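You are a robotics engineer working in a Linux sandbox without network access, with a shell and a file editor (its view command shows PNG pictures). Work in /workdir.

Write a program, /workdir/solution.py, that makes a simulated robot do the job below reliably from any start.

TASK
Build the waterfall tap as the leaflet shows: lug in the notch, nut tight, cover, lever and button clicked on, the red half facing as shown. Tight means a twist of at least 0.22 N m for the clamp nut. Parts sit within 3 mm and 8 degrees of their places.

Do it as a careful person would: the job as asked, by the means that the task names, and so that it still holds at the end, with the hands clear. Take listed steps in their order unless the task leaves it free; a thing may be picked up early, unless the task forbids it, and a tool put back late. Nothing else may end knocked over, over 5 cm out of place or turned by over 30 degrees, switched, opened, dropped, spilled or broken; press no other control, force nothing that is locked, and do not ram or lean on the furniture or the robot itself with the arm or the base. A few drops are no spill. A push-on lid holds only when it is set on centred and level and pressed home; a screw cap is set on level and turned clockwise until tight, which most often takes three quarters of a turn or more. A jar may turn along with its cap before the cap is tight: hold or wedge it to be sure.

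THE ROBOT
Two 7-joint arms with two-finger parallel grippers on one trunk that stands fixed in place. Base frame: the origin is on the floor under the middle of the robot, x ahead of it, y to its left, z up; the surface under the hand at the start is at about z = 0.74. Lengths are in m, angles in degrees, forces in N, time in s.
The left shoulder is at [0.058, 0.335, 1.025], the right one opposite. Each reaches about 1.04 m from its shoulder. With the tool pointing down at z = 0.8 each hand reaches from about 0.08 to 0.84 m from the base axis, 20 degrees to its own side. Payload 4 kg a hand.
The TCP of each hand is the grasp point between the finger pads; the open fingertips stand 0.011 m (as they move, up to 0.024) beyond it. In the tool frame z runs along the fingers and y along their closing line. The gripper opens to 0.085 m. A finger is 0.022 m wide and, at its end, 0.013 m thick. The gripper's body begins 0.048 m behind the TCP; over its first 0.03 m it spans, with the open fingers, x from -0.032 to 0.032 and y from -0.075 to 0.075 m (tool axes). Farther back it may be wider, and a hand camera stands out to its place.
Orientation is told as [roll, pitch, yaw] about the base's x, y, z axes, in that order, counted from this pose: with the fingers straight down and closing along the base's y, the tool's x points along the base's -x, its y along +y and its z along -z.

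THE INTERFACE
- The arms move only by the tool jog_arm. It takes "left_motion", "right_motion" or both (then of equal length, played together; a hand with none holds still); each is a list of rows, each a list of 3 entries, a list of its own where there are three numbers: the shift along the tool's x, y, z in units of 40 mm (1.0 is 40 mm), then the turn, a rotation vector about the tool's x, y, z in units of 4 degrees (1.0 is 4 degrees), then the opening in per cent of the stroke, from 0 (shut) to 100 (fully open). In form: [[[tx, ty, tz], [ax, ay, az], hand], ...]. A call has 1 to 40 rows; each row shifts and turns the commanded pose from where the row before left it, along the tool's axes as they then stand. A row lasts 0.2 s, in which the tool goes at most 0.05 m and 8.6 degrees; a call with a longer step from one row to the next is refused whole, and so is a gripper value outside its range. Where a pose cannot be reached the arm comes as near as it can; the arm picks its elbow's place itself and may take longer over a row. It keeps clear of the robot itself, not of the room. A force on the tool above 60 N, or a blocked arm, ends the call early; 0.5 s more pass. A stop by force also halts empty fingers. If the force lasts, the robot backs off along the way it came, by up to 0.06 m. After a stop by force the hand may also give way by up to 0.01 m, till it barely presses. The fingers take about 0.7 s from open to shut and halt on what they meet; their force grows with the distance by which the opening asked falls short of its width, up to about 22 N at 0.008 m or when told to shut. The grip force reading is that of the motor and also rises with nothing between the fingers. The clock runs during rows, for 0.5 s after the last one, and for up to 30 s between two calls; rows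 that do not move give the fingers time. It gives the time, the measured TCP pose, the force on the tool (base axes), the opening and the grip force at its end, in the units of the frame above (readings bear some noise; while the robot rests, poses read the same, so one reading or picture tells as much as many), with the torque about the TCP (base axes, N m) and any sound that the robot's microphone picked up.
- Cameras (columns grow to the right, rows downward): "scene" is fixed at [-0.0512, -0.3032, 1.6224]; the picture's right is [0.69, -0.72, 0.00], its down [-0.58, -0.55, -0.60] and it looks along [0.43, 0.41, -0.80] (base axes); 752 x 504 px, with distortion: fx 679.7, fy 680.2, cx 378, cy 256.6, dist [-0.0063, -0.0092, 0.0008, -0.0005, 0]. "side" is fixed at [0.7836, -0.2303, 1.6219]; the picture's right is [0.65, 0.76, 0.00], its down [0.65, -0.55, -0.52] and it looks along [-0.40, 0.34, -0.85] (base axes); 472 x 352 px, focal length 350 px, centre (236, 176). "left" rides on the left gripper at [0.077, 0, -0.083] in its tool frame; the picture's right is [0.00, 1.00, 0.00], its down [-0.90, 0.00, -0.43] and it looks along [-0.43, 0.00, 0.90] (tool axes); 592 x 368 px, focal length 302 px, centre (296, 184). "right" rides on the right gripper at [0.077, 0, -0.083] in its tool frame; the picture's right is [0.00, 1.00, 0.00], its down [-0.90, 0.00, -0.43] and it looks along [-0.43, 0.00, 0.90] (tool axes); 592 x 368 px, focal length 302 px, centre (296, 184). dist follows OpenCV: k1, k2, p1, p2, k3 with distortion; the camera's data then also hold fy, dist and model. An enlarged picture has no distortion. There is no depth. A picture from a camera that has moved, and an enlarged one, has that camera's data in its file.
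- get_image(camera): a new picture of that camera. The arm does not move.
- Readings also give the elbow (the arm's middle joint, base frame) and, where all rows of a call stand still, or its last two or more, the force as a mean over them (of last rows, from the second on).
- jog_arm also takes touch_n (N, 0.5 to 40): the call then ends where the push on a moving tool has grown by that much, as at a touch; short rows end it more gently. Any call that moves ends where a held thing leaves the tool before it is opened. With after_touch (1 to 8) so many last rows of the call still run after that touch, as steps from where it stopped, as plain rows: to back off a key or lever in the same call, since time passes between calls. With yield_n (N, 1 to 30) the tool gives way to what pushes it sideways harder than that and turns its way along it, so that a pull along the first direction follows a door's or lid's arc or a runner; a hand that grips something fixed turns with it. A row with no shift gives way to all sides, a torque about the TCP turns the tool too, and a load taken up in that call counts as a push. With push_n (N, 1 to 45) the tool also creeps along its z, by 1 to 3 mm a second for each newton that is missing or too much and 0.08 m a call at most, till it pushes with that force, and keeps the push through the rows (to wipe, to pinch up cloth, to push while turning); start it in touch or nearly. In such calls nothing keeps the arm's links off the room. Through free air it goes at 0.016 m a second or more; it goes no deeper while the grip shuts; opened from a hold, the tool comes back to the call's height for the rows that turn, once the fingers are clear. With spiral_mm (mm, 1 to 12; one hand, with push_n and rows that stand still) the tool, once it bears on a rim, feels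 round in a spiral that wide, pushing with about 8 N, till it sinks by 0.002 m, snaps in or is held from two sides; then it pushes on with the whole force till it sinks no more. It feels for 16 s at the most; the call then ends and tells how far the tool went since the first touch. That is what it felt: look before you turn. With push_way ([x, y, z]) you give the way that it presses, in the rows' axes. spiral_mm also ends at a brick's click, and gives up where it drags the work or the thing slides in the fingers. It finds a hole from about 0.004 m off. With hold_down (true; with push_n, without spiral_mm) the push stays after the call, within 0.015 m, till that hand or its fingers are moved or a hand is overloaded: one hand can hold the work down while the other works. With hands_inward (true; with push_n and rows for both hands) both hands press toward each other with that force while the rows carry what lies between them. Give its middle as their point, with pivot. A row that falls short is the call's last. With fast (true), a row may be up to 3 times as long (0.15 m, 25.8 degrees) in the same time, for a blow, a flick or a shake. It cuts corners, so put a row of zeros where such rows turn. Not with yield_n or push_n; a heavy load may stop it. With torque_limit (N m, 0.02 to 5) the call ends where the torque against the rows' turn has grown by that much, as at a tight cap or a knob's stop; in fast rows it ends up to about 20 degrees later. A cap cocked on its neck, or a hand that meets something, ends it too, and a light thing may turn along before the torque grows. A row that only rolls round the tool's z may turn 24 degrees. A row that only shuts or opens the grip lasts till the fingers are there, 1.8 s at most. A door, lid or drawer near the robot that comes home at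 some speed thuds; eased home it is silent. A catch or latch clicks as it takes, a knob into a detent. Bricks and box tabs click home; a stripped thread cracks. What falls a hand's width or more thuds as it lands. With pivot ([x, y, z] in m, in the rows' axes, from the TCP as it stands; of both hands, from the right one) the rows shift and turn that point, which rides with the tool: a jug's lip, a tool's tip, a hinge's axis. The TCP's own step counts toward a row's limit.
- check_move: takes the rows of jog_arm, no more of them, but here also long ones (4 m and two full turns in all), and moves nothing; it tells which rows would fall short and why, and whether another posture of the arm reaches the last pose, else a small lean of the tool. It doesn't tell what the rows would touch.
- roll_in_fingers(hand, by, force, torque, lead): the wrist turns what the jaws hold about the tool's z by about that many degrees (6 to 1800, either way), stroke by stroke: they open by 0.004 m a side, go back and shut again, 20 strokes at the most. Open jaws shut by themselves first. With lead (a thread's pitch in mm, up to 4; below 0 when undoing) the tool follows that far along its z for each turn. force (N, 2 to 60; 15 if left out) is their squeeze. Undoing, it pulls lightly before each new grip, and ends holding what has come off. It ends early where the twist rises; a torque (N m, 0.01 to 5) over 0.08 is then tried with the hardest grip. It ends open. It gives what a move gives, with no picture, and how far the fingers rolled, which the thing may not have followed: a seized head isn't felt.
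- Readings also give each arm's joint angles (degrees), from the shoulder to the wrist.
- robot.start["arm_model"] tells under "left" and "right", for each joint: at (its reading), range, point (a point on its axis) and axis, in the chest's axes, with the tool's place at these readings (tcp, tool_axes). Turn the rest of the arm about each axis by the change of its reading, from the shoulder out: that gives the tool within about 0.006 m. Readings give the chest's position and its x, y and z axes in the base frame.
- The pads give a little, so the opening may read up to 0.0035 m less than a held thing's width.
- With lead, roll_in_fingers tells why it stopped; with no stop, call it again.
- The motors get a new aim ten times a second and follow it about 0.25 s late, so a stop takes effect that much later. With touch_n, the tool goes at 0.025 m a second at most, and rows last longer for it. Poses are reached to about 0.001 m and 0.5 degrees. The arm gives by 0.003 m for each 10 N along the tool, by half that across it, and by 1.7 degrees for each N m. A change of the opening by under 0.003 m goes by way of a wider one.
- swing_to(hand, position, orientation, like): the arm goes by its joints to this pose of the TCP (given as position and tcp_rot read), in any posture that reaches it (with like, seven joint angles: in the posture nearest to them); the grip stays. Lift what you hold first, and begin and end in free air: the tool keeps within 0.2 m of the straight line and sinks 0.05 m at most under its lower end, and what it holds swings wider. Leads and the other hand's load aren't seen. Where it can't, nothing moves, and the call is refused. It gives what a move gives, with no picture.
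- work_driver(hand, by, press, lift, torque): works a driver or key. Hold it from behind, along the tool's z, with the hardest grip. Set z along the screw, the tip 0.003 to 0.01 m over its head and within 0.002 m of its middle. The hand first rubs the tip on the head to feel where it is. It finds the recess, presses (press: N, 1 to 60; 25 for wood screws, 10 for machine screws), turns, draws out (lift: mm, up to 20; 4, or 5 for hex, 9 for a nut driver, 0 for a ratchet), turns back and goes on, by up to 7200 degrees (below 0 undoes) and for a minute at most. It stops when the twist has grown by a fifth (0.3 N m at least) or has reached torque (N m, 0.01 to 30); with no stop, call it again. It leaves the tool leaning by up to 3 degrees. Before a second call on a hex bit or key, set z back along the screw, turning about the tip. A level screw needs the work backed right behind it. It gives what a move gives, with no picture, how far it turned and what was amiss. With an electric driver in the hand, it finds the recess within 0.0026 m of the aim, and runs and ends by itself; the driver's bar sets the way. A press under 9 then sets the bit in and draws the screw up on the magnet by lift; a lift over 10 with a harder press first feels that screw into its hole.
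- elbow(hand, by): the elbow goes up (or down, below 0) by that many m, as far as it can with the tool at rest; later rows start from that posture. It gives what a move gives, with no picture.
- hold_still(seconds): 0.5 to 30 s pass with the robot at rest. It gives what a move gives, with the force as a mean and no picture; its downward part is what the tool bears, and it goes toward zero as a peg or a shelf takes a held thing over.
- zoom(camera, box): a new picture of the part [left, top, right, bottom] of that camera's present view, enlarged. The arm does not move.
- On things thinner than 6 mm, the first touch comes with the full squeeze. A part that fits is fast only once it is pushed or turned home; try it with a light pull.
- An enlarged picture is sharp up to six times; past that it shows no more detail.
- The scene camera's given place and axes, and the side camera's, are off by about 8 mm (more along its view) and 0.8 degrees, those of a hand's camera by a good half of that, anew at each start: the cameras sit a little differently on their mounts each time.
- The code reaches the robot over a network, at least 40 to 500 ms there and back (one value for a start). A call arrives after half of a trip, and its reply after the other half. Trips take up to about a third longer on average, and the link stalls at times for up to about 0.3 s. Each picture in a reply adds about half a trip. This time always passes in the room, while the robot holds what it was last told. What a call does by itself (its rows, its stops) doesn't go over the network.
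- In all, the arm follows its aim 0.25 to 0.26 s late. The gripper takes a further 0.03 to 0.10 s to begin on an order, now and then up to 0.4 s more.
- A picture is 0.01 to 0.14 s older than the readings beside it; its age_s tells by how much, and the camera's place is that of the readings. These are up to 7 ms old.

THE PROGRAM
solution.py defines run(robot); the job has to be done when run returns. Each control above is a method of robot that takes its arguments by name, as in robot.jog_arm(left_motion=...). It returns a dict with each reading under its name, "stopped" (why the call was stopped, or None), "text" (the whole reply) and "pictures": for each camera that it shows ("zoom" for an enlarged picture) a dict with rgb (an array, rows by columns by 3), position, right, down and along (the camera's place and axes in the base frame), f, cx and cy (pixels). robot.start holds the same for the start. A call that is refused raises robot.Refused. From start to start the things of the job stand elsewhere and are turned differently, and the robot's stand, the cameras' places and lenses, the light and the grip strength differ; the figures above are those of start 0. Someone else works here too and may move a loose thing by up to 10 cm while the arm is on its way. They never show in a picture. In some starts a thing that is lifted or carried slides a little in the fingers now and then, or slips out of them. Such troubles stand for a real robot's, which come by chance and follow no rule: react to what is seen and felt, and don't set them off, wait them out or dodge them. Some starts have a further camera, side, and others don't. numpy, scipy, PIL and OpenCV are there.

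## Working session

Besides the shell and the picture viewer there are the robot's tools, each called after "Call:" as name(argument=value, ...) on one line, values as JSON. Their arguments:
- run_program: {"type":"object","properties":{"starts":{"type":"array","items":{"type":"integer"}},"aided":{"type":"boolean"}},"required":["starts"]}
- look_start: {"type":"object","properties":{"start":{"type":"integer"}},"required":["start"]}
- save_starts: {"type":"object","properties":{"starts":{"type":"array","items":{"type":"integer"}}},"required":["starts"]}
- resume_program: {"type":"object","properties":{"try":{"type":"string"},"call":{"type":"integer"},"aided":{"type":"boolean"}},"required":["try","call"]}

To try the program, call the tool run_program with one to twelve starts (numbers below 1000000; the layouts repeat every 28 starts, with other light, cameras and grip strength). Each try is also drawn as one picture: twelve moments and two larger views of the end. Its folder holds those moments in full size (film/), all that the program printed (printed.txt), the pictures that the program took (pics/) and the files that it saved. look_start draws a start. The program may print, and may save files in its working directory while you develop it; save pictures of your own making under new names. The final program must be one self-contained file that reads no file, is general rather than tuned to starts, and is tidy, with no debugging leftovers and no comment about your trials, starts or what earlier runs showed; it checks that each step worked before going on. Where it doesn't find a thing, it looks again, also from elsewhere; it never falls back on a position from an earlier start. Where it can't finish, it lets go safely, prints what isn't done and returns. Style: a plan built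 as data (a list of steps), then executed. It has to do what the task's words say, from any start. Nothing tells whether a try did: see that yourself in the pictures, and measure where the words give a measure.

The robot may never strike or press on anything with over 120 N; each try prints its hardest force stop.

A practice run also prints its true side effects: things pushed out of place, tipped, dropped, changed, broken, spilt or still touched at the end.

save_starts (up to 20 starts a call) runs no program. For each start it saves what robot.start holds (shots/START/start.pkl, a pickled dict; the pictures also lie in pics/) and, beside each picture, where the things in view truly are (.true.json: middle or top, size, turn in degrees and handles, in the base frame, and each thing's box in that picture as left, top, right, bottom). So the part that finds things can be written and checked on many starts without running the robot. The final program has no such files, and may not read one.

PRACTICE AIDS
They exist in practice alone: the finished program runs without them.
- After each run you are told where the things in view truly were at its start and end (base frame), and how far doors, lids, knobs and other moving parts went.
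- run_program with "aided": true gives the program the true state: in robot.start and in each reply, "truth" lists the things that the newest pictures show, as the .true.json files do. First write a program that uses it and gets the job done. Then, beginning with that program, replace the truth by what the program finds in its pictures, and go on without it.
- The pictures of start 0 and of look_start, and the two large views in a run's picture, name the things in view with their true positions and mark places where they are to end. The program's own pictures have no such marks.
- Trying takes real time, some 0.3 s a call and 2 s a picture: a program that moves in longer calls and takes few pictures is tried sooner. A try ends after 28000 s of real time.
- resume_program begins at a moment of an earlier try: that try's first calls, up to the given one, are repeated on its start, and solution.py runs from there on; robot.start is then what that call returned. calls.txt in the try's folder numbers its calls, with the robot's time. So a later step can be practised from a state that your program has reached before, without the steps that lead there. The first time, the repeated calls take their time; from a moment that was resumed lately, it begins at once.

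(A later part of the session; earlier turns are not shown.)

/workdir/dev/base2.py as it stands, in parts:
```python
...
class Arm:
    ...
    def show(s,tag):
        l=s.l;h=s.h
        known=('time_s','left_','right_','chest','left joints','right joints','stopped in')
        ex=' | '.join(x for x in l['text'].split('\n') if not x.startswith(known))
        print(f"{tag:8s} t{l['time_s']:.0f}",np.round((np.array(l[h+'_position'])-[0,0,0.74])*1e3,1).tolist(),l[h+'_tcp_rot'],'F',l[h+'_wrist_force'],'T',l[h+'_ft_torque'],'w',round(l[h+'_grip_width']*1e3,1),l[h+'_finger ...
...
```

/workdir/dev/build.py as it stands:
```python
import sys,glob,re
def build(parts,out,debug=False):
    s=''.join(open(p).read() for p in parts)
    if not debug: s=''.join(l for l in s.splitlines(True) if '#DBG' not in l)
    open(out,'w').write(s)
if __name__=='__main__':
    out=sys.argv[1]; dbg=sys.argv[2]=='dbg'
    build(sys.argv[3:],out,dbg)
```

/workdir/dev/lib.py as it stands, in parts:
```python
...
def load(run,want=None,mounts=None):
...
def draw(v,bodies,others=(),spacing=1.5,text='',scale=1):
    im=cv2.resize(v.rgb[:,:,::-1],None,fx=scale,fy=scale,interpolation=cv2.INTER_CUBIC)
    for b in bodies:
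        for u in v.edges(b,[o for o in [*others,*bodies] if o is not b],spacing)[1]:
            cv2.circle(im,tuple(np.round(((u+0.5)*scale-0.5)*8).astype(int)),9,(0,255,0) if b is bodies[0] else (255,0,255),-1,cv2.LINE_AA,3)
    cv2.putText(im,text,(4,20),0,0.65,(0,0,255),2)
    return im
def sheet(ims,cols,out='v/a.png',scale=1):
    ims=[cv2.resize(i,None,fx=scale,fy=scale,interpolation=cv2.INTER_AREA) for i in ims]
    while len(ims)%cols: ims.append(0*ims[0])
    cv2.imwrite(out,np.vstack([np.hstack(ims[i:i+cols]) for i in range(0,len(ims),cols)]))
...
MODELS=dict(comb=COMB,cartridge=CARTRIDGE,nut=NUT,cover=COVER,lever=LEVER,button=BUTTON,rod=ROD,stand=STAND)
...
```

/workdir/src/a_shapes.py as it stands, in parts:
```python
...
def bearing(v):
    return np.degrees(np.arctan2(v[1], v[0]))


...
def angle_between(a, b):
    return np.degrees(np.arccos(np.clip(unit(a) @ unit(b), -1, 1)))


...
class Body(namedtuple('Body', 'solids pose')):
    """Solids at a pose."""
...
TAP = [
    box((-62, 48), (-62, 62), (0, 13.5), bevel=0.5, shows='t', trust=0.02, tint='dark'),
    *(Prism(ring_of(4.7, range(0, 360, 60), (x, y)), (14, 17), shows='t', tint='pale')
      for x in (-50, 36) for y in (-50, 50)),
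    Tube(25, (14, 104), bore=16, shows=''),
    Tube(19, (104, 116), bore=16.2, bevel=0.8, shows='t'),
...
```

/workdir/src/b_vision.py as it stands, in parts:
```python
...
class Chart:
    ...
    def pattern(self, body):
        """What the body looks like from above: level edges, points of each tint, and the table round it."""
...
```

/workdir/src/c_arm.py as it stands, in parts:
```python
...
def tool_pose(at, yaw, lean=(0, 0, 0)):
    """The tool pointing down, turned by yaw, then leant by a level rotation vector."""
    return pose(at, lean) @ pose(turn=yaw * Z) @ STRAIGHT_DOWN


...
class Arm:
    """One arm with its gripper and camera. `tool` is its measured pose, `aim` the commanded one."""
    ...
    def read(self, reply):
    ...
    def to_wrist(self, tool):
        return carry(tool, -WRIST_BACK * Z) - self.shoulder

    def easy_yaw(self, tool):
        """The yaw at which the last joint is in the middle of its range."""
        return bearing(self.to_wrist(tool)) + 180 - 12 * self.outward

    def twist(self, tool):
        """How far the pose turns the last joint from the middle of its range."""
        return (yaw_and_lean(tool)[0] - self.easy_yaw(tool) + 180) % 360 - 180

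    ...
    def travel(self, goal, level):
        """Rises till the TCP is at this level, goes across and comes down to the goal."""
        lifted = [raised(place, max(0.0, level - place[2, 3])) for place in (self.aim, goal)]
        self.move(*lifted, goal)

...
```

Call:
run_program(starts=[1,3], aided=true)

```text
start 1: the program crashed; ended at 554 s after 209 calls; force stops 0; side effects: none; picture: runs/020_start1/film.png
truly, at the start (base frame, m): flow comb middle [0.454, 0.184, 0.753], turned -122.0 degrees; tap cartridge middle [0.358, 0.172, 0.775], turned -72.0 degrees; pop-up rod middle [0.549, 0.177, 0.79], turned -104.0 degrees; clamp nut middle [0.43, 0.114, 0.748], turned 6.0 degrees; dome cover middle [0.523, -0.148, 0.753], turned -103.0 degrees; mixer lever middle [0.384, -0.165, 0.752], turned 101.0 degrees; red and blue index button middle [0.462, -0.073, 0.747], turned 63.0 degrees; rod stand middle [0.549, 0.179, 0.756], turned -104.0 degrees; leaflet middle [0.76, 0.135, 0.873], turned -77.0 degrees
truly, at the end (base frame, m): flow comb middle [0.379, 0.019, 0.815], turned -89.0 degrees; tap cartridge middle [0.453, 0.02, 0.851], turned -92.0 degrees; pop-up rod middle [0.549, 0.177, 0.79], turned -104.0 degrees; clamp nut middle [0.455, 0.02, 0.853], turned -69.0 degrees; dome cover middle [0.455, 0.02, 0.857], turned -73.0 degrees; mixer lever middle [0.433, 0.02, 0.885], turned -90.0 degrees; red and blue index button middle [0.463, -0.131, 0.747], turned 69.0 degrees; rod stand middle [0.549, 0.179, 0.756], turned -104.0 degrees; leaflet middle [0.76, 0.135, 0.873], turned -77.0 degrees
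 cover off [-0.53  1.81  0.86] F [0.6 0.5 0. ] click True
[485]   seated cover like 0.73 0.71 fit [-0.24  0.59  1.01] vs truth err [-0.2 -0.5 -0.1] yaw -167 tilt 0
[485] plan lever right cost 2.46 pitch 0.00 twists -54 101 len 349 562
[491] pick lever lever like 0.65 [ 362.42 -170.24    0.  ] err [ 0. -1.  0.] yaw -0 tilt 0
[506]   load lever like 0.71 gap 43.60 shift [0.   0.47 0.57] turn [-0.42  0.46 -0.01] err [-0.1 -0.4 -0.6] yaw -0 tilt 0
[515]   load lever like 0.70 gap 43.60 shift [-0.02 -1.07  0.72] turn [ 0.1  -0.8  -0.46] err [-0.6 -0.2 -0.9] yaw 0 tilt 0
    [528] insert lever r [455.9  20.  161.4] F[-1.3 -0.2  1.7] gap 43.6 | stopped in row 10 (right hand): the force on the tool changed by as much as was asked | 
[528]   load lever like 0.72 gap 43.60 shift [-0.46 -1.36  0.39] turn [-0.01 -0.76 -0.47] err [-0.2 -0.4 -0.5] yaw 0 tilt 1
[528]   insert lever off [-0.24 -0.33  1.15] F [-1.3 -0.2  1.7] click False
    [530] insert lever r [455.6  19.8 160.3] F[ 0.1 -0.2  0.2] gap 43.6 | stopped in row 8 (right hand): the force on the tool changed by as much as was asked | heard: snap
[530]   insert lever off [-0.5  -0.55  0.05] F [ 0.1 -0.2  0.2] click True
[534]   seated lever like 0.60 0.66 fit [-0.4   0.04 -1.32] vs truth err [-0.2 -0.5 -0.1] yaw -0 tilt 0
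[534] plan button right cost 4.22 pitch 0.00 twists -132 66 len 483 570
[545] pick button button like 0.83 [462.09 -73.6    0.  ] err [ 0.1 -0.6  0. ] yaw 0 tilt 0
click the button in, red half to the left: the fingers missed the button
sim 554.3 real 673 pictures 57 calls 154 max left elbow y 0.3811 start 0.3561
Traceback (most recent call last):
  File "solution.py", line 1155, in run
    step.action(job, *step.arguments)
    ~~~~~~~~~~~^^^^^^^^^^^^^^^^^^^^^^
  File "solution.py", line 1088, in fit_part
    self.pick_up(name, move)
    ~~~~~~~~~~~~^^^^^^^^^^^^
  File "solution.py", line 1049, in pick_up
    raise Setback(f'the fingers missed the {name}')
<run_path>.Setback: the fingers missed the button

During handling of the above exception, another exception occurred:

Traceback (most recent call last):
  File "solution.py", line 1159, in run
    job.recover()
    ~~~~~~~~~~~^^
  File "solution.py", line 1125, in recover
    raise RuntimeError('recover')
RuntimeError: recover

start 3: the program crashed; ended at 502 s after 168 calls; force stops 0; side effects: wt cover is still touched; picture: runs/020_start3/film.png
truly, at the start (base frame, m): flow comb middle [0.511, 0.281, 0.753], turned 79.0 degrees; tap cartridge middle [0.287, -0.094, 0.775], turned -87.0 degrees; pop-up rod middle [0.318, 0.062, 0.79], turned -90.0 degrees; clamp nut middle [0.374, 0.143, 0.748], turned 65.0 degrees; dome cover middle [0.52, -0.272, 0.753], turned 160.0 degrees; mixer lever middle [0.473, 0.099, 0.752], turned -77.0 degrees; red and blue index button middle [0.294, -0.182, 0.747], turned -72.0 degrees; leaflet middle [0.665, 0.084, 0.873], turned -95.0 degrees; rod stand middle [0.317, 0.063, 0.756], turned -90.0 degrees
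truly, at the end (base frame, m): flow comb middle [0.33, -0.03, 0.815], turned 90.0 degrees; tap cartridge middle [0.404, -0.031, 0.851], turned -93.0 degrees; pop-up rod middle [0.318, 0.062, 0.79], turned -90.0 degrees; clamp nut middle [0.405, -0.03, 0.853], turned 139.0 degrees; dome cover middle [0.408, -0.033, 0.923], turned -127.0 degrees; mixer lever middle [0.473, 0.099, 0.752], turned -77.0 degrees; red and blue index button middle [0.294, -0.182, 0.747], turned -72.0 degrees; rod stand middle [0.317, 0.063, 0.756], turned -90.0 degrees; leaflet middle [0.665, 0.084, 0.873], turned -95.0 degrees
04  0.35 -0.  ] err [-0.1  0.6  0.2] yaw 25 tilt 0
    [336] insert nut l [405.2 -30.  136.4] F[-0.7 -1.   0.9] gap 44.0 | stopped in row 9 (left hand): the force on the tool changed by as much as was asked | 
[336]   load nut like 0.92 gap 44.00 shift [-0.09 -0.19  0.04] turn [ 0.42  0.96 -0.08] err [ 0.2  0.  -0.2] yaw 25 tilt 0
[336]   insert nut off [-0.09  0.02 -0.07] F [-0.7 -1.   0.9] click False
[341]   seated nut like 0.86 0.87 fit [ 0.32 -0.03 -0.67] vs truth err [-0.1 -0.  -0.1] yaw 25 tilt 0
time_s: 411.6 None [-0.4  0.  -3.5]
    [466] tighten l [404.7 -30.2 132.2] F[-0.6 -0.4  0.3] gap 66.4 | the twist at the wrist rose to the torque asked for | fingers rolled: 508.0 | strokes: 5 | stopped: the twist at the wrist rose to the torque asked for
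time_s: 466.5 the twist at the wrist rose to the torque asked for [-0.2 -0.2 -4.5]
[469]   seated nut like 0.91 0.91 fit [-0.1  -0.02 -0.37] vs truth err [-0.1 -0.  -0.1] yaw 41 tilt 0
[469] plan cover right cost 2.22 pitch 0.00 twists -50 -8 len 469 487
[478] pick cover cover like 0.71 [ 520.58 -271.43    0.  ] err [0.6 0.6 0. ] yaw -70 tilt 0
[495]   load cover like 0.57 gap 50.70 shift [ 0.56 -0.41  0.91] turn [ 0.06  2.61 -0.01] err [ 1.2 -0.5 -0.9] yaw -70 tilt 0
click the cover on: the arm fell short
sim 501.9 real 624 pictures 50 calls 120 max left elbow y 0.397 start 0.3358
Traceback (most recent call last):
  File "solution.py", line 1155, in run
    step.action(job, *step.arguments)
    ~~~~~~~~~~~^^^^^^^^^^^^^^^^^^^^^^
  File "solution.py", line 1089, in fit_part
    self.insert(move.goal)
    ~~~~~~~~~~~^^^^^^^^^^^
  File "solution.py", line 1061, in insert
    arm.travel(raised(goal, part.entry + 15) @ inverse(load.held), level)
    ~~~~~~~~~~^^^^^^^^^^^^^^^^^^^^^^^^^^^^^^^^^^^^^^^^^^^^^^^^^^^^^^^^^^^
  File "solution.py", line 666, in travel
    self.move(*lifted, goal)
    ~~~~~~~~~^^^^^^^^^^^^^^^
  File "solution.py", line 661, in move
    raise Setback(stopped)
<run_path>.Setback: the arm fell short

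During handling of the above exception, another exception occurred:

Traceback (most recent call last):
  File "solution.py", line 1159, in run
    job.recover()
    ~~~~~~~~~~~^^
  File "solution.py", line 1125, in recover
    raise RuntimeError('recover')
RuntimeError: recover
```

```bash
cd /workdir; cut -c1-190 runs/020_start1/printed.txt | sed 's/stopped in row//; s/the force on the tool changed by as much as was asked/touch/' | head -75; tail -12 runs/020_start1/calls.txt | cut -c1-200; tail -4 runs/020_start3/calls.txt | cut -c1-300
```

```text
[13] tap 0.43 [450.  18.   0.]r[  0.   0. 180.]
[71] cal [0.78 0.81 0.81 0.82 0.83 0.81 0.75 0.81 0.74 0.83] [454.8  19.5  -0.1]r[  0.    0.  179.9] [ 2.49 -1.25  3.4  -0.19  0.2  -0.03] [-4.89 -5.43 11.6   0.19 -0.06 -0.29]
[71] leaflet 0.29 [667.8 115.2   0. ]r[ 0.   0.  13.5]
[93] find nut nut like 0.94 [429.54 113.91   0.  ] err [-0.5 -0.1  0. ] yaw 84 tilt 0
[108] find lever lever like 0.56 [ 362.16 -169.86    0.  ] err [-0.2 -0.7  0. ] yaw 1 tilt 0
[120] find stand stand like 0.67 [548.39 179.17   0.  ] err [-0.6  0.2  0. ] yaw -166 tilt 0
[120] find stand rod like 0.75 [548.66 178.13   4.  ] err [-0.3  1.1  0. ] yaw -166 tilt 2
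[134] find cover cover like 0.62 [ 523.24 -148.02    0.  ] err [ 0.2 -0.   0. ] yaw -167 tilt 0
[148] find cartridge cartridge like 0.63 [359.29 171.86   0.  ] err [-0.1 -0.6  0. ] yaw -1 tilt 0
[161] find button button like 0.83 [461.79 -73.66   0.  ] err [-0.2 -0.7  0. ] yaw -0 tilt 0
[173] find comb comb like 0.54 [453.53 184.24   0.  ] err [-0.5  0.2  0. ] yaw 0 tilt 0
[173] plan comb left cost 2.48 pitch 0.00 twists -89 -34 len 427 468
[179] pick comb comb like 0.71 [453.39 184.29   0.  ] err [-0.6  0.3  0. ] yaw 0 tilt 0
[194]   load comb like 0.78 gap 11.90 shift [ 0.83 -0.09  0.18] turn [ 0.4   2.35 -0.74] err [-0.5 -1.1 -0.2] yaw 0 tilt 1
[200]   load comb like 0.71 gap 11.90 shift [-0.12 -0.26 -0.24] turn [ 0.18 -0.07  0.56] err [-0.3 -0.7 -0. ] yaw -0 tilt 1
    [212] insert comb l [379.1  19.8 102.1] F[-0.2  1.   0.5] gap 11.9 |  11 (left hand): touch | 
[212]   load comb like 0.62 gap 11.90 shift [ 0.01 -0.14  0.06] turn [ 0.07 -0.19  0.86] err [ 0.3 -0.2 -0.1] yaw -1 tilt 1
[212]   insert comb off [-0.59  0.04  0.18] F [-0.2  1.   0.5] click False
[216]   seated comb like 0.57 0.67 fit [-0.28 -0.04 -0.85] vs truth err [ 0.8  0.6 -0.1] yaw -1 tilt 0
[216] plan cartridge left cost 2.05 pitch 0.00 twists -18 -25 len 354 534
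[220] pick cartridge cartridge like 0.69 [359.46 171.8    0.  ] err [ 0.  -0.7  0. ] yaw 1 tilt 0
[234]   load cartridge like 0.57 gap 21.00 shift [-0.18 -0.41 -0.53] turn [ 0.44 -0.77  0.35] err [0.8 0.4 0.5] yaw 1 tilt 0
[241]   load cartridge like 0.60 gap 21.00 shift [-0.14 -0.36  2.34] turn [-0.    1.83 -0.45] err [ 0.7 -0.1 -1.7] yaw 2 tilt 0
    [256] insert cartridge l [455.2  18.  144.1] F[0.5 0.7 0.2] gap 21.0 |  24 (left hand): touch | 
[256]   load cartridge like 0.60 gap 21.00 shift [0.71 0.01 2.9 ] turn [ 0.13  2.8  -0.54] err [ 0.7  0.7 -2. ] yaw 2 tilt 2
[256]   insert cartridge off [ 0.02 -0.15 -2.35] F [0.5 0.7 0.2] click False
[261]   seated cartridge like 0.64 0.65 fit [ 0.28 -0.01  1.31] vs truth err [ 0.3 -0.5 -0.1] yaw 2 tilt 0
[261] plan nut right cost 2.36 pitch 0.00 twists 42 -9 len 584 555
[273] pick nut nut like 0.97 [429.24 113.91   0.  ] err [-0.8 -0.1  0. ] yaw 84 tilt 0
[288]   load nut like 0.89 gap 44.30 shift [ 0.03 -0.84  0.13] turn [-0.05  0.19 -0.04] err [-0.5 -0.3 -0.1] yaw 84 tilt 0
[295]   load nut like 0.86 gap 44.30 shift [-0.41  0.57  0.23] turn [-0.07  0.27  0.02] err [-0.1  0.1 -0.2] yaw 85 tilt 0
    [307] insert nut r [454.7  19.4 136.6] F[ 0.2 -0.3  0.3] gap 44.3 |  10 (right hand): touch | 
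[307]   load nut like 0.94 gap 44.30 shift [-0.32  0.8   0.73] turn [-0.25  0.84  0.05] err [-0.1 -0.3 -0.9] yaw 84 tilt 0
[307]   insert nut off [ 0.66 -0.45 -0.59] F [ 0.2 -0.3  0.3] click False
[312]   seated nut like 0.91 0.91 fit [ 0.04  0.41 -0.25] vs truth err [-0.2 -0.5 -0.1] yaw 85 tilt 0
time_s: 380.6 None [ 0.5 -0.5 -4.3]
    [435] tighten r [455.1  19.9 131.4] F[-0.2  0.7  0.2] gap 66.2 | the twist at the wrist rose to the torque asked for | fingers rolled: 501.0 | strokes: 5 | stopped: the twist at the wris
time_s: 434.9 the twist at the wrist rose to the torque asked for [ 0.3  0.4 -5.3]
[437]   seated nut like 0.91 0.92 fit [-0.01 -0.3  -0.57] vs truth err [-0.2 -0.5 -0.1] yaw 99 tilt 0
[437] plan cover right cost 2.41 pitch 0.00 twists 26 36 len 502 553
[445] pick cover cover like 0.64 [ 523.21 -147.51    0.  ] err [0.2 0.5 0. ] yaw -167 tilt 0
[460]   load cover like 0.60 gap 50.80 shift [-0.02  0.04  1.  ] turn [-0.14  1.19  0.01] err [-0.2 -0.3 -1. ] yaw -167 tilt 0
[466]   load cover like 0.55 gap 50.80 shift [ 0.66 -0.47 -0.1 ] turn [-0.1   1.18  0.06] err [-0.5  0.6 -0.7] yaw -167 tilt 0
    [479] insert cover r [455.2  20.  128.9] F[ 1.2  2.8 -0.5] gap 50.8 |  14 (right hand): touch | heard: snap
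[479]   load cover like 0.60 gap 50.80 shift [ 1.74 -0.86 -0.65] turn [-0.65  5.47  0.73] err [-0.7  1.4 -0.3] yaw -168 tilt 0
[479]   insert cover off [-0.58  1.81  0.86] F [ 1.2  2.8 -0.5] click True
    [482] insert cover r [455.2  20.  128.9] F[0.6 0.5 0. ] gap 50.8 |  8 (right hand): touch | 
[482]   insert cover off [-0.53  1.81  0.86] F [0.6 0.5 0. ] click True
[485]   seated cover like 0.73 0.71 fit [-0.24  0.59  1.01] vs truth err [-0.2 -0.5 -0.1] yaw -167 tilt 0
[485] plan lever right cost 2.46 pitch 0.00 twists -54 101 len 349 562
[491] pick lever lever like 0.65 [ 362.42 -170.24    0.  ] err [ 0. -1.  0.] yaw -0 tilt 0
[506]   load lever like 0.71 gap 43.60 shift [0.   0.47 0.57] turn [-0.42  0.46 -0.01] err [-0.1 -0.4 -0.6] yaw -0 tilt 0
[515]   load lever like 0.70 gap 43.60 shift [-0.02 -1.07  0.72] turn [ 0.1  -0.8  -0.46] err [-0.6 -0.2 -0.9] yaw 0 tilt 0
    [528] insert lever r [455.9  20.  161.4] F[-1.3 -0.2  1.7] gap 43.6 |  10 (right hand): touch | 
[528]   load lever like 0.72 gap 43.60 shift [-0.46 -1.36  0.39] turn [-0.01 -0.76 -0.47] err [-0.2 -0.4 -0.5] yaw 0 tilt 1
[528]   insert lever off [-0.24 -0.33  1.15] F [-1.3 -0.2  1.7] click False
    [530] insert lever r [455.6  19.8 160.3] F[ 0.1 -0.2  0.2] gap 43.6 |  8 (right hand): touch | heard: snap
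[530]   insert lever off [-0.5  -0.55  0.05] F [ 0.1 -0.2  0.2] click True
[534]   seated lever like 0.60 0.66 fit [-0.4   0.04 -1.32] vs truth err [-0.2 -0.5 -0.1] yaw -0 tilt 0
[534] plan button right cost 4.22 pitch 0.00 twists -132 66 len 483 570
[545] pick button button like 0.83 [462.09 -73.6    0.  ] err [ 0.1 -0.6  0. ] yaw 0 tilt 0
click the button in, red half to the left: the fingers missed the button
sim 554.3 real 673 pictures 57 calls 154 max left elbow y 0.3811 start 0.3561
Traceback (most recent call last):
  File "solution.py", line 1155, in run
    step.action(job, *step.arguments)
    ~~~~~~~~~~~^^^^^^^^^^^^^^^^^^^^^^
  File "solution.py", line 1088, in fit_part
    self.pick_up(name, move)
    ~~~~~~~~~~~~^^^^^^^^^^^^
  File "solution.py", line 1049, in pick_up
    raise Setback(f'the fingers missed the {name}')
<run_path>.Setback: the fingers missed the button

During handling of the above exception, another exception occurred:
198 527.5 s jog_arm
199 527.5 s zoom
200 530.5 s jog_arm
201 531.5 s jog_arm
202 533.9 s jog_arm
203 533.9 s zoom
204 545.4 s jog_arm
205 545.5 s zoom
206 549.8 s jog_arm
207 551.7 s jog_arm
208 553.1 s jog_arm
209 554.3 s jog_arm
165 494.9 s jog_arm
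166 495.1 s zoom
167 498.6 s jog_arm
168 501.9 s jog_arm
```

```bash
cd /workdir; cat > dev/show.py <<'E'
exec(open('dev/lib.py').read())
# show.py run pattern[,pattern] [cols] [scale] [from:to]
run=sys.argv[1] if '/' in sys.argv[1] else 'runs/'+sys.argv[1]; pats=sys.argv[2].split(',')
D,V,M=load(run,lambda t:any(p in t for p in pats)); ims=[]
if len(sys.argv)>5: V=eval(f'V[{sys.argv[5]}]')
for v in V:
    v.mount=v.logged_mount; l=D['log'][v.index]
    bs=[Body(MODELS[n],P) for n,P in l.get('bodies',[])]
    ims.append(draw(v,bs,[Body(TAP,D['things']['tap'])],2.0,f"{v.index} {v.tag} {l['time']:.0f}"))
sheet(ims,int(sys.argv[3]) if len(sys.argv)>3 else 3,scale=float(sys.argv[4]) if len(sys.argv)>4 else 0.9)
E
python3 dev/show.py 020_start1 "pick lever,insert lever,pick cover,insert cover" 4 0.75; python3 - <<'E'
import pickle
D=pickle.load(open('/workdir/runs/020_start3/log.pkl','rb'))
for e in D['elbow'][-4:]: print(e)
E
```

```text
(493.0, 'right', [0.385, -0.521, 1.2078], [147.4, -65.3, 112.3, 104.2, 69.4, 64.4, -92.0], array([ 521., -272.,   24.]), -50)
(494.9, 'right', [0.385, -0.521, 1.2078], [147.4, -65.3, 112.3, 104.2, 69.4, 64.3, -92.2], array([ 520., -272.,   24.]), -50)
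(498.6, 'right', [0.3573, -0.5228, 1.2534], [145.3, -57.9, 105.0, 100.7, 59.8, 71.9, -86.9], array([ 520., -269.,  110.]), -51)
(501.9, 'right', [0.4086, -0.3468, 1.26], [175.3, -56.8, 90.8, 96.1, 57.5, 86.0, -46.6], array([407., -33., 194.]), -10)
```

View /workdir/v/a.png

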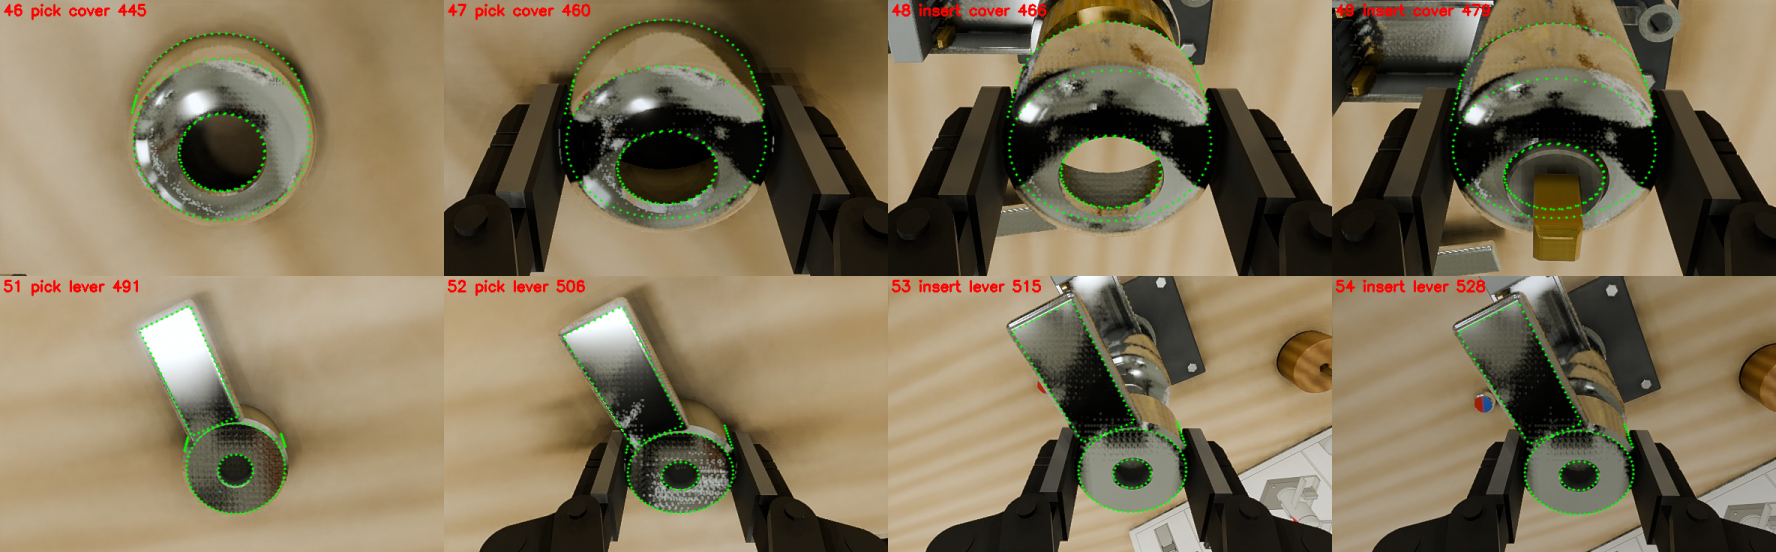

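```bash
cd /workdir; cat > dev/probe2.py <<'E'


def run(robot):
    arm = Arm(robot, 'right'); arm.opening = 0
    print(robot.start['arm_model']['right']['range'])
    goal = tool_pose((405, -30, 160), arm.easy_yaw(tool_pose((405, -30, 160), 0)) - 8)
    try: arm.travel(goal, 195)
    except Setback as e: print(e)
    print(arm.reply['text'])
E
python3 dev/build.py solution.py dbg src/a_shapes.py src/b_vision.py src/c_arm.py src/y_debug.py dev/probe2.py
```

```text
(no output)
```

Call:
resume_program(try="020_start3", call=167)

```text
start 3: the program ran to its end; ended at 497 s after 1 calls; force stops 0; side effects: wt cover is still touched; picture: runs/021_start3/film.png
truly, at the start (base frame, m): flow comb middle [0.511, 0.281, 0.753], turned 79.0 degrees; tap cartridge middle [0.287, -0.094, 0.775], turned -87.0 degrees; pop-up rod middle [0.318, 0.062, 0.79], turned -90.0 degrees; clamp nut middle [0.374, 0.143, 0.748], turned 65.0 degrees; dome cover middle [0.52, -0.272, 0.753], turned 160.0 degrees; mixer lever middle [0.473, 0.099, 0.752], turned -77.0 degrees; red and blue index button middle [0.294, -0.182, 0.747], turned -72.0 degrees; leaflet middle [0.665, 0.084, 0.873], turned -95.0 degrees; rod stand middle [0.317, 0.063, 0.756], turned -90.0 degrees
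truly, at the end (base frame, m): flow comb middle [0.33, -0.03, 0.815], turned 90.0 degrees; tap cartridge middle [0.403, -0.03, 0.851], turned -94.0 degrees; pop-up rod middle [0.318, 0.062, 0.79], turned -90.0 degrees; clamp nut middle [0.405, -0.03, 0.853], turned 140.0 degrees; dome cover middle [0.404, -0.035, 0.921], turned -128.0 degrees; mixer lever middle [0.473, 0.099, 0.752], turned -77.0 degrees; red and blue index button middle [0.294, -0.182, 0.747], turned -72.0 degrees; rod stand middle [0.317, 0.063, 0.756], turned -90.0 degrees; leaflet middle [0.665, 0.084, 0.873], turned -95.0 degrees
[[-175.0, 175.0], [-126.0, 126.0], [-175.0, 175.0], [2.0, 145.0], [-175.0, 175.0], [-117.0, 117.0], [-175.0, 175.0]]
the arm fell short
time_s: 496.9
left_position: [0.2564, 0.2778, 1.0361]
left_tcp_rot: [0.1, -0.1, 8.4]
left_wrist_force: [-0.7, -0.7, 0.6]
left_ft_torque: [0.01, -0.03, -0.02]
left_grip_width: 0.0662
left_finger_force: 0.1
left_joint angles: [-27.3, -15.8, -29.9, 119.1, -8.0, 74.7, 172.1]
left_elbow: [-0.0468, 0.2837, 1.4288]
right_position: [0.4072, -0.0326, 0.9342]
right_tcp_rot: [0.1, 0.1, -135.8]
right_wrist_force: [-0.2, -0.7, -0.1]
right_ft_torque: [0.0, 0.01, -0.01]
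right_grip_width: 0.0509
right_finger_force: 42.2
right_joint angles: [175.3, -56.0, 92.0, 95.8, 56.4, 85.1, -44.9]
right_elbow: [0.406, -0.3464, 1.2648]
right hand out of reach, approached as far as the arm can: row 13 (row 13: joint 1 at its end (1 is at the shoulder); short by 0.004 m and 1.0 degrees)
right joints allow a turn about the tool's z of: [130.0, -220.0]
chest position: [0.0, 0.0001, 1.0247]
chest axes: [[1.0, 0.0001, 0.0], [-0.0001, 1.0, 0.0], [0.0, 0.0, 1.0]]
```

```bash
cd /workdir; python3 - <<'E'
import pickle,numpy as np
np.set_printoptions(precision=3,suppress=True,linewidth=200)
S=pickle.load(open('shots/3/start.pkl','rb'))
for side in ('left','right'):
    m=S['arm_model'][side]; print(side,np.array(m['at'])); print(np.hstack([m['point'],m['axis']])); print(m['tcp'],m['tool_axes'])
D=pickle.load(open('/workdir/runs/020_start3/log.pkl','rb')); last=None
for e in D['elbow']:
    if e[1]=='right' and (last is None or np.abs(e[4]-last).max()>60): print(e[0],e[2],e[3],e[4],e[5]); last=e[4]
E
```

```text
left [  0.51  11.23 -26.19  78.64   4.93  91.26 153.87]
[[ 0.06   0.33  -0.128  0.     0.    -1.   ]
 [ 0.06   0.335  0.     0.009  1.     0.   ]
 [ 0.101  0.341  0.206  0.195 -0.002  0.981]
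 [ 0.139  0.335  0.413  0.441  0.893 -0.086]
 [ 0.324  0.238  0.418  0.897 -0.441  0.022]
 [ 0.418  0.191  0.421  0.441  0.897  0.   ]
 [ 0.418  0.191  0.253 -0.     0.    -1.   ]]
[0.4183, 0.1907, 0.1112] [[-1.0, 0.0005, 0.0001], [0.0005, 1.0, 0.0], [-0.0001, 0.0, -1.0]]
right [-18.7   13.49 -50.43  79.26  10.35  91.93 149.39]
[[ 0.06  -0.33  -0.128  0.     0.     1.   ]
 [ 0.058 -0.335  0.     0.321  0.947  0.   ]
 [ 0.103 -0.357  0.205 -0.221  0.075 -0.972]
 [ 0.146 -0.367  0.41  -0.506  0.844  0.18 ]
 [ 0.322 -0.256  0.419 -0.861 -0.508 -0.035]
 [ 0.413 -0.202  0.422 -0.509  0.861  0.   ]
 [ 0.413 -0.202  0.255 -0.001 -0.001  1.   ]]
[0.4134, -0.2015, 0.113] [[-1.0, 0.0007, -0.0011], [0.0007, 1.0, 0.001], [0.0011, 0.001, -1.0]]
0.0 [0.1464, -0.3648, 1.4339] [-18.7, 13.5, -50.4, 79.3, 10.4, 91.9, 149.4] [ 413. -202.  398.] 147
13.5 [0.1066, -0.333, 1.4437] [5.9, 6.8, -26.4, 95.4, 16.9, 60.6, -37.6] [ 479. -160.  354.] -42
19.2 [0.0971, -0.3377, 1.4457] [1.7, 5.1, -23.8, 110.2, 16.1, 46.1, -34.3] [ 464. -204.  285.] -37
25.2 [-0.0569, -0.3454, 1.4287] [4.9, -15.7, -31.0, 134.3, 7.0, 41.5, -40.8] [ 290. -204.  242.] -60
28.2 [-0.0425, -0.3423, 1.435] [4.7, -14.4, 6.4, 119.6, 1.8, 74.8, 0.9] [ 260. -343.  300.] -10
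60.8 [0.229, -0.2526, 1.4035] [26.8, 26.4, -20.5, 92.6, 10.2, 62.8, 128.1] [404. -34. 211.] 125
64.6 [0.0897, -0.2718, 1.4419] [68.1, 8.6, 2.7, 122.9, 33.0, 37.7, 33.1] [309. -30. 212.] 45
68.8 [0.1645, -0.2088, 1.4163] [50.7, 22.1, 15.0, 74.7, -5.5, 83.7, 16.8] [415. -20. 331.] -1
73.0 [0.269, -0.1888, 1.3658] [35.7, 36.1, 26.0, 83.5, -30.3, 73.8, -19.2] [491. -86. 187.] -50
76.9 [0.1391, -0.1275, 1.3886] [70.9, 30.1, 46.0, 95.2, -23.5, 64.8, -90.2] [404. -33. 201.] -125
92.0 [0.0014, -0.5172, 1.3992] [70.8, -28.0, 44.7, 120.9, 19.5, 80.3, -105.2] [ 260. -340.  299.] -83
128.2 [0.3092, -0.4764, 1.3305] [146.8, -43.9, 114.7, 94.9, 42.3, 69.6, -82.2] [ 525. -274.  176.] -60
140.4 [0.3736, -0.3887, 1.296] [167.3, -50.4, 79.1, 118.0, 50.2, 80.1, 12.2] [287. -92. 199.] 59
150.0 [0.1756, -0.3875, 1.425] [147.5, -18.7, 105.0, 128.8, 24.4, 48.8, -73.4] [ 297. -182.  171.] -60
159.4 [0.206, -0.642, 1.2646] [114.7, -55.5, 40.6, 120.4, 33.5, 104.6, 25.9] [ 260. -340.  300.] 95
223.8 [0.2665, -0.3468, 1.3865] [171.7, -30.3, 109.2, 122.4, 36.4, 52.9, -35.7] [287. -94. 155.] -10
229.0 [0.3696, -0.3423, 1.3123] [175.3, -47.8, 106.7, 127.8, 60.6, 54.4, -57.9] [288. -94.  85.] -9
244.1 [0.3649, -0.3809, 1.312] [168.0, -47.9, 89.4, 122.9, 52.7, 68.9, -54.4] [288. -96. 154.] -8
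246.9 [0.3902, -0.3429, 1.2856] [175.3, -52.6, 95.3, 95.9, 53.0, 81.9, -41.7] [404. -31. 198.] -8
294.5 [0.2115, -0.6412, 1.2724] [115.0, -55.2, 40.4, 120.5, 33.4, 104.5, -31.5] [ 260. -339.  301.] 37
478.1 [0.3583, -0.5233, 1.2538] [144.8, -58.0, 104.3, 100.6, 59.9, 72.6, -86.7] [ 520. -272.  113.] -50
483.1 [0.3835, -0.5218, 1.2185] [147.0, -63.8, 110.8, 103.7, 67.4, 65.9, -91.1] [ 521. -271.   42.] -50
498.6 [0.3573, -0.5228, 1.2534] [145.3, -57.9, 105.0, 100.7, 59.8, 71.9, -86.9] [ 520. -269.  110.] -51
501.9 [0.4086, -0.3468, 1.26] [175.3, -56.8, 90.8, 96.1, 57.5, 86.0, -46.6] [407. -33. 194.] -10
```

```bash
cd /workdir; cat > dev/probe2.py <<'E'


def run(robot):
    arm = Arm(robot, 'right'); t=0
    def nominal(tool):
        w = arm.to_wrist(tool); d = np.linalg.norm(w)
        j2 = angle_between(w, Z) - np.degrees(np.arccos((421**2 + d*d - 314**2) / (2*421*d)))
        j4 = 180 - np.degrees(np.arccos((421**2 + 314**2 - d*d) / (2*421*314)))
        return np.array([-arm.outward * bearing(w), j2, 0, j4, 0, 180 - j2 - j4, -arm.outward * arm.twist(tool)])
    def show(s): print(s, arm.reply['time_s'], arm.reply['right_elbow'], arm.reply['right_joint angles'], arm.tool[:3,3].round(1), round(arm.twist(arm.tool)), arm.reply['stopped'])
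    show('start')
    for at, tw, lean in (((479,-160,354),-42,-22*Y), ((290,-204,242),-60,-22*Y), ((260,-343,300),-10,0*Z), ((404,-34,211),125,0*Z), ((309,-30,212),45,-20*Y+20*X), ((404,-33,201),-125,0*Z), ((260,-340,300),-83,0*Z), ((525,-274,176),-60,0*Z)):
        arm.travel(tool_pose(at, arm.easy_yaw(tool_pose(at, 0, lean)) + tw, lean), 200); show('moved')
        arm.read(robot.elbow(hand='right', by=0.3)); show('   elbow'); print('      ', nominal(arm.tool).round())
    print(arm.reply['text'][-300:])
    arm.read(robot.swing_to(hand='right', position=list(arm.reply['right_position']), orientation=list(arm.reply['right_tcp_rot']), like=nominal(arm.tool).tolist())); show('swing')
    arm.read(robot.elbow(hand='right', by=-0.06)); show('   down')
    arm.read(robot.swing_to(hand='right', position=list(arm.reply['right_position']), orientation=list(arm.reply['right_tcp_rot']), like=nominal(arm.tool).tolist())); show('swing')
    print(arm.reply['text'][-300:])
E
python3 dev/build.py solution.py dbg src/a_shapes.py src/b_vision.py src/c_arm.py src/y_debug.py dev/probe2.py
```

```text
(no output)
```

Call:
resume_program(try="020_start3", call=1)

```text
start 3: the program ran to its end; ended at 59 s after 19 calls; force stops 0; side effects: none; picture: runs/022_start3/film.png
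truly, at the start (base frame, m): flow comb middle [0.511, 0.281, 0.753], turned 79.0 degrees; tap cartridge middle [0.287, -0.094, 0.775], turned -87.0 degrees; pop-up rod middle [0.318, 0.062, 0.79], turned -90.0 degrees; clamp nut middle [0.374, 0.143, 0.748], turned 65.0 degrees; dome cover middle [0.52, -0.272, 0.753], turned 160.0 degrees; mixer lever middle [0.473, 0.099, 0.752], turned -77.0 degrees; red and blue index button middle [0.294, -0.182, 0.747], turned -72.0 degrees; leaflet middle [0.665, 0.084, 0.873], turned -95.0 degrees; rod stand middle [0.317, 0.063, 0.756], turned -90.0 degrees
truly, at the end (base frame, m): flow comb middle [0.511, 0.281, 0.753], turned 79.0 degrees; tap cartridge middle [0.287, -0.094, 0.775], turned -87.0 degrees; pop-up rod middle [0.318, 0.062, 0.79], turned -90.0 degrees; clamp nut middle [0.374, 0.143, 0.748], turned 65.0 degrees; dome cover middle [0.52, -0.272, 0.753], turned 160.0 degrees; mixer lever middle [0.473, 0.099, 0.752], turned -77.0 degrees; red and blue index button middle [0.294, -0.182, 0.747], turned -72.0 degrees; leaflet middle [0.665, 0.084, 0.873], turned -95.0 degrees; rod stand middle [0.317, 0.063, 0.756], turned -90.0 degrees
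5, 2.0, 74.8, 0.7] [ 261.2 -344.6  301.1] -9 None
   elbow 21.4 [-0.0435, -0.3478, 1.4313] [6.2, -14.4, 7.8, 119.5, 2.0, 74.8, 0.6] [ 261.2 -344.6  301. ] -10 None
       [ -3. -14.   0. 119.   0.  75. -10.]
moved 27.3 [0.2279, -0.2519, 1.403] [26.6, 26.4, -20.9, 92.7, 10.5, 62.8, 128.0] [403.1 -33.6 210.7] 125 None
   elbow 28.4 [0.2279, -0.2519, 1.403] [26.6, 26.4, -20.9, 92.7, 10.5, 62.8, 127.9] [403.1 -33.7 210.8] 125 None
       [ 41.  25.   0.  92.   0.  62. 125.]
moved 32.2 [0.0795, -0.3183, 1.447] [42.9, 3.0, -10.6, 131.7, 14.1, 17.9, 45.6] [307.6 -30.7 211.6] 46 None
   elbow 33.2 [0.0795, -0.3183, 1.447] [42.9, 3.0, -10.6, 131.7, 14.0, 17.9, 45.6] [307.6 -30.7 211.5] 46 None
       [ 54.   3.   0. 131.   0.  45.  46.]
moved 40.0 [0.161, -0.1688, 1.3986] [59.8, 26.8, 28.0, 94.8, -13.8, 62.1, -99.5] [402.8 -33.7 200. ] -125 None
   elbow 41.6 [0.1824, -0.1984, 1.4023] [47.7, 25.4, 10.3, 94.3, -5.0, 60.9, -107.8] [403.3 -33.9 200.4] -125 None
       [  41.   26.    0.   93.    0.   61. -125.]
moved 45.2 [-0.0413, -0.3973, 1.4293] [31.5, -17.1, 24.1, 120.2, 7.1, 75.6, -82.3] [ 258.5 -338.3  300.8] -83 None
   elbow 46.2 [-0.0413, -0.3973, 1.4293] [31.5, -17.1, 24.1, 120.2, 7.1, 75.6, -82.3] [ 258.5 -338.3  300.7] -83 None
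       [ -1. -14.   0. 119.   0.  75. -83.]
moved 49.6 [0.256, -0.25, 1.3875] [23.7, 29.9, 25.7, 94.5, -14.6, 59.0, -34.1] [ 523.4 -275.   174.8] -60 None
   elbow 51.2 [0.259, -0.2961, 1.392] [12.4, 28.7, 8.6, 94.0, -4.8, 57.7, -42.9] [ 523.5 -275.2  175. ] -60 None
       [  7.  29.   0.  93.   0.  58. -60.]
h: 0.0852
right_finger_force: 0.0
right_joint angles: [12.4, 28.7, 8.6, 94.0, -4.8, 57.7, -42.9]
right_elbow: [0.259, -0.2961, 1.392]
right hand out of reach, approached as far as the arm can: row 1
chest position: [0.0, 0.0001, 1.0247]
chest axes: [[1.0, 0.0, 0.0], [0.0, 1.0, 0.0], [0.0, 0.0, 1.0]]
swing 52.9 [0.2651, -0.334, 1.3917] [0.9, 29.2, -8.5, 93.6, 5.0, 57.7, -51.7] [ 523.  -275.4  175. ] -60 None
   down 55.6 [0.3063, -0.4685, 1.3398] [-28.1, 42.8, -60.1, 92.5, 39.3, 68.4, -81.4] [ 523.1 -275.3  174.9] -60 None
swing 58.8 [0.2634, -0.3336, 1.3917] [0.5, 29.4, -9.3, 93.4, 5.5, 57.9, -52.1] [ 523.3 -275.   174.9] -60 None
, -0.3, 0.4]
right_ft_torque: [0.03, 0.02, 0.04]
right_grip_width: 0.0852
right_finger_force: 0.1
right_joint angles: [0.5, 29.4, -9.3, 93.4, 5.5, 57.9, -52.1]
right_elbow: [0.2634, -0.3336, 1.3917]
chest position: [0.0, 0.0001, 1.0247]
chest axes: [[1.0, 0.0, 0.0], [0.0, 1.0, 0.0], [0.0, 0.0, 1.0]]
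```

```bash
cd /workdir; cat runs/022_start3/printed.txt | head -30
```

```text
start 6.5 [0.1464, -0.3648, 1.4339] [-18.7, 13.5, -50.4, 79.3, 10.3, 91.9, 149.4] [ 413.2 -201.5  397.7] 147 None
moved 13.1 [0.1065, -0.3317, 1.444] [5.5, 6.7, -26.2, 95.2, 15.9, 60.5, -36.5] [ 479.7 -160.4  354.5] -41 None
   elbow 14.1 [0.1065, -0.3317, 1.444] [5.5, 6.7, -26.2, 95.2, 15.9, 60.5, -36.5] [ 479.8 -160.4  354.5] -41 None
       [ 29.   6.   0.  95.   0.  79. -41.]
moved 16.9 [-0.0518, -0.3545, 1.4325] [7.5, -15.3, -29.0, 134.2, 8.3, 41.7, -41.5] [ 291.  -204.6  242.4] -59 None
   elbow 17.9 [-0.0518, -0.3545, 1.4325] [7.5, -15.3, -29.0, 134.2, 8.3, 41.7, -41.5] [ 291.  -204.6  242.3] -59 None
       [ 48. -13.   0. 135.   0.  58. -59.]
moved 20.3 [-0.0435, -0.3478, 1.4313] [6.2, -14.4, 7.8, 119.5, 2.0, 74.8, 0.7] [ 261.2 -344.6  301.1] -9 None
   elbow 21.4 [-0.0435, -0.3478, 1.4313] [6.2, -14.4, 7.8, 119.5, 2.0, 74.8, 0.6] [ 261.2 -344.6  301. ] -10 None
       [ -3. -14.   0. 119.   0.  75. -10.]
moved 27.3 [0.2279, -0.2519, 1.403] [26.6, 26.4, -20.9, 92.7, 10.5, 62.8, 128.0] [403.1 -33.6 210.7] 125 None
   elbow 28.4 [0.2279, -0.2519, 1.403] [26.6, 26.4, -20.9, 92.7, 10.5, 62.8, 127.9] [403.1 -33.7 210.8] 125 None
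       [ 41.  25.   0.  92.   0.  62. 125.]
moved 32.2 [0.0795, -0.3183, 1.447] [42.9, 3.0, -10.6, 131.7, 14.1, 17.9, 45.6] [307.6 -30.7 211.6] 46 None
   elbow 33.2 [0.0795, -0.3183, 1.447] [42.9, 3.0, -10.6, 131.7, 14.0, 17.9, 45.6] [307.6 -30.7 211.5] 46 None
       [ 54.   3.   0. 131.   0.  45.  46.]
moved 40.0 [0.161, -0.1688, 1.3986] [59.8, 26.8, 28.0, 94.8, -13.8, 62.1, -99.5] [402.8 -33.7 200. ] -125 None
   elbow 41.6 [0.1824, -0.1984, 1.4023] [47.7, 25.4, 10.3, 94.3, -5.0, 60.9, -107.8] [403.3 -33.9 200.4] -125 None
       [  41.   26.    0.   93.    0.   61. -125.]
moved 45.2 [-0.0413, -0.3973, 1.4293] [31.5, -17.1, 24.1, 120.2, 7.1, 75.6, -82.3] [ 258.5 -338.3  300.8] -83 None
   elbow 46.2 [-0.0413, -0.3973, 1.4293] [31.5, -17.1, 24.1, 120.2, 7.1, 75.6, -82.3] [ 258.5 -338.3  300.7] -83 None
       [ -1. -14.   0. 119.   0.  75. -83.]
moved 49.6 [0.256, -0.25, 1.3875] [23.7, 29.9, 25.7, 94.5, -14.6, 59.0, -34.1] [ 523.4 -275.   174.8] -60 None
   elbow 51.2 [0.259, -0.2961, 1.392] [12.4, 28.7, 8.6, 94.0, -4.8, 57.7, -42.9] [ 523.5 -275.2  175. ] -60 None
       [  7.  29.   0.  93.   0.  58. -60.]
h: 0.0852
right_finger_force: 0.0
right_joint angles: [12.4, 28.7, 8.6, 94.0, -4.8, 57.7, -42.9]
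right_elbow: [0.259, -0.2961, 1.392]
right hand out of reach, approached as far as the arm can: row 1
```

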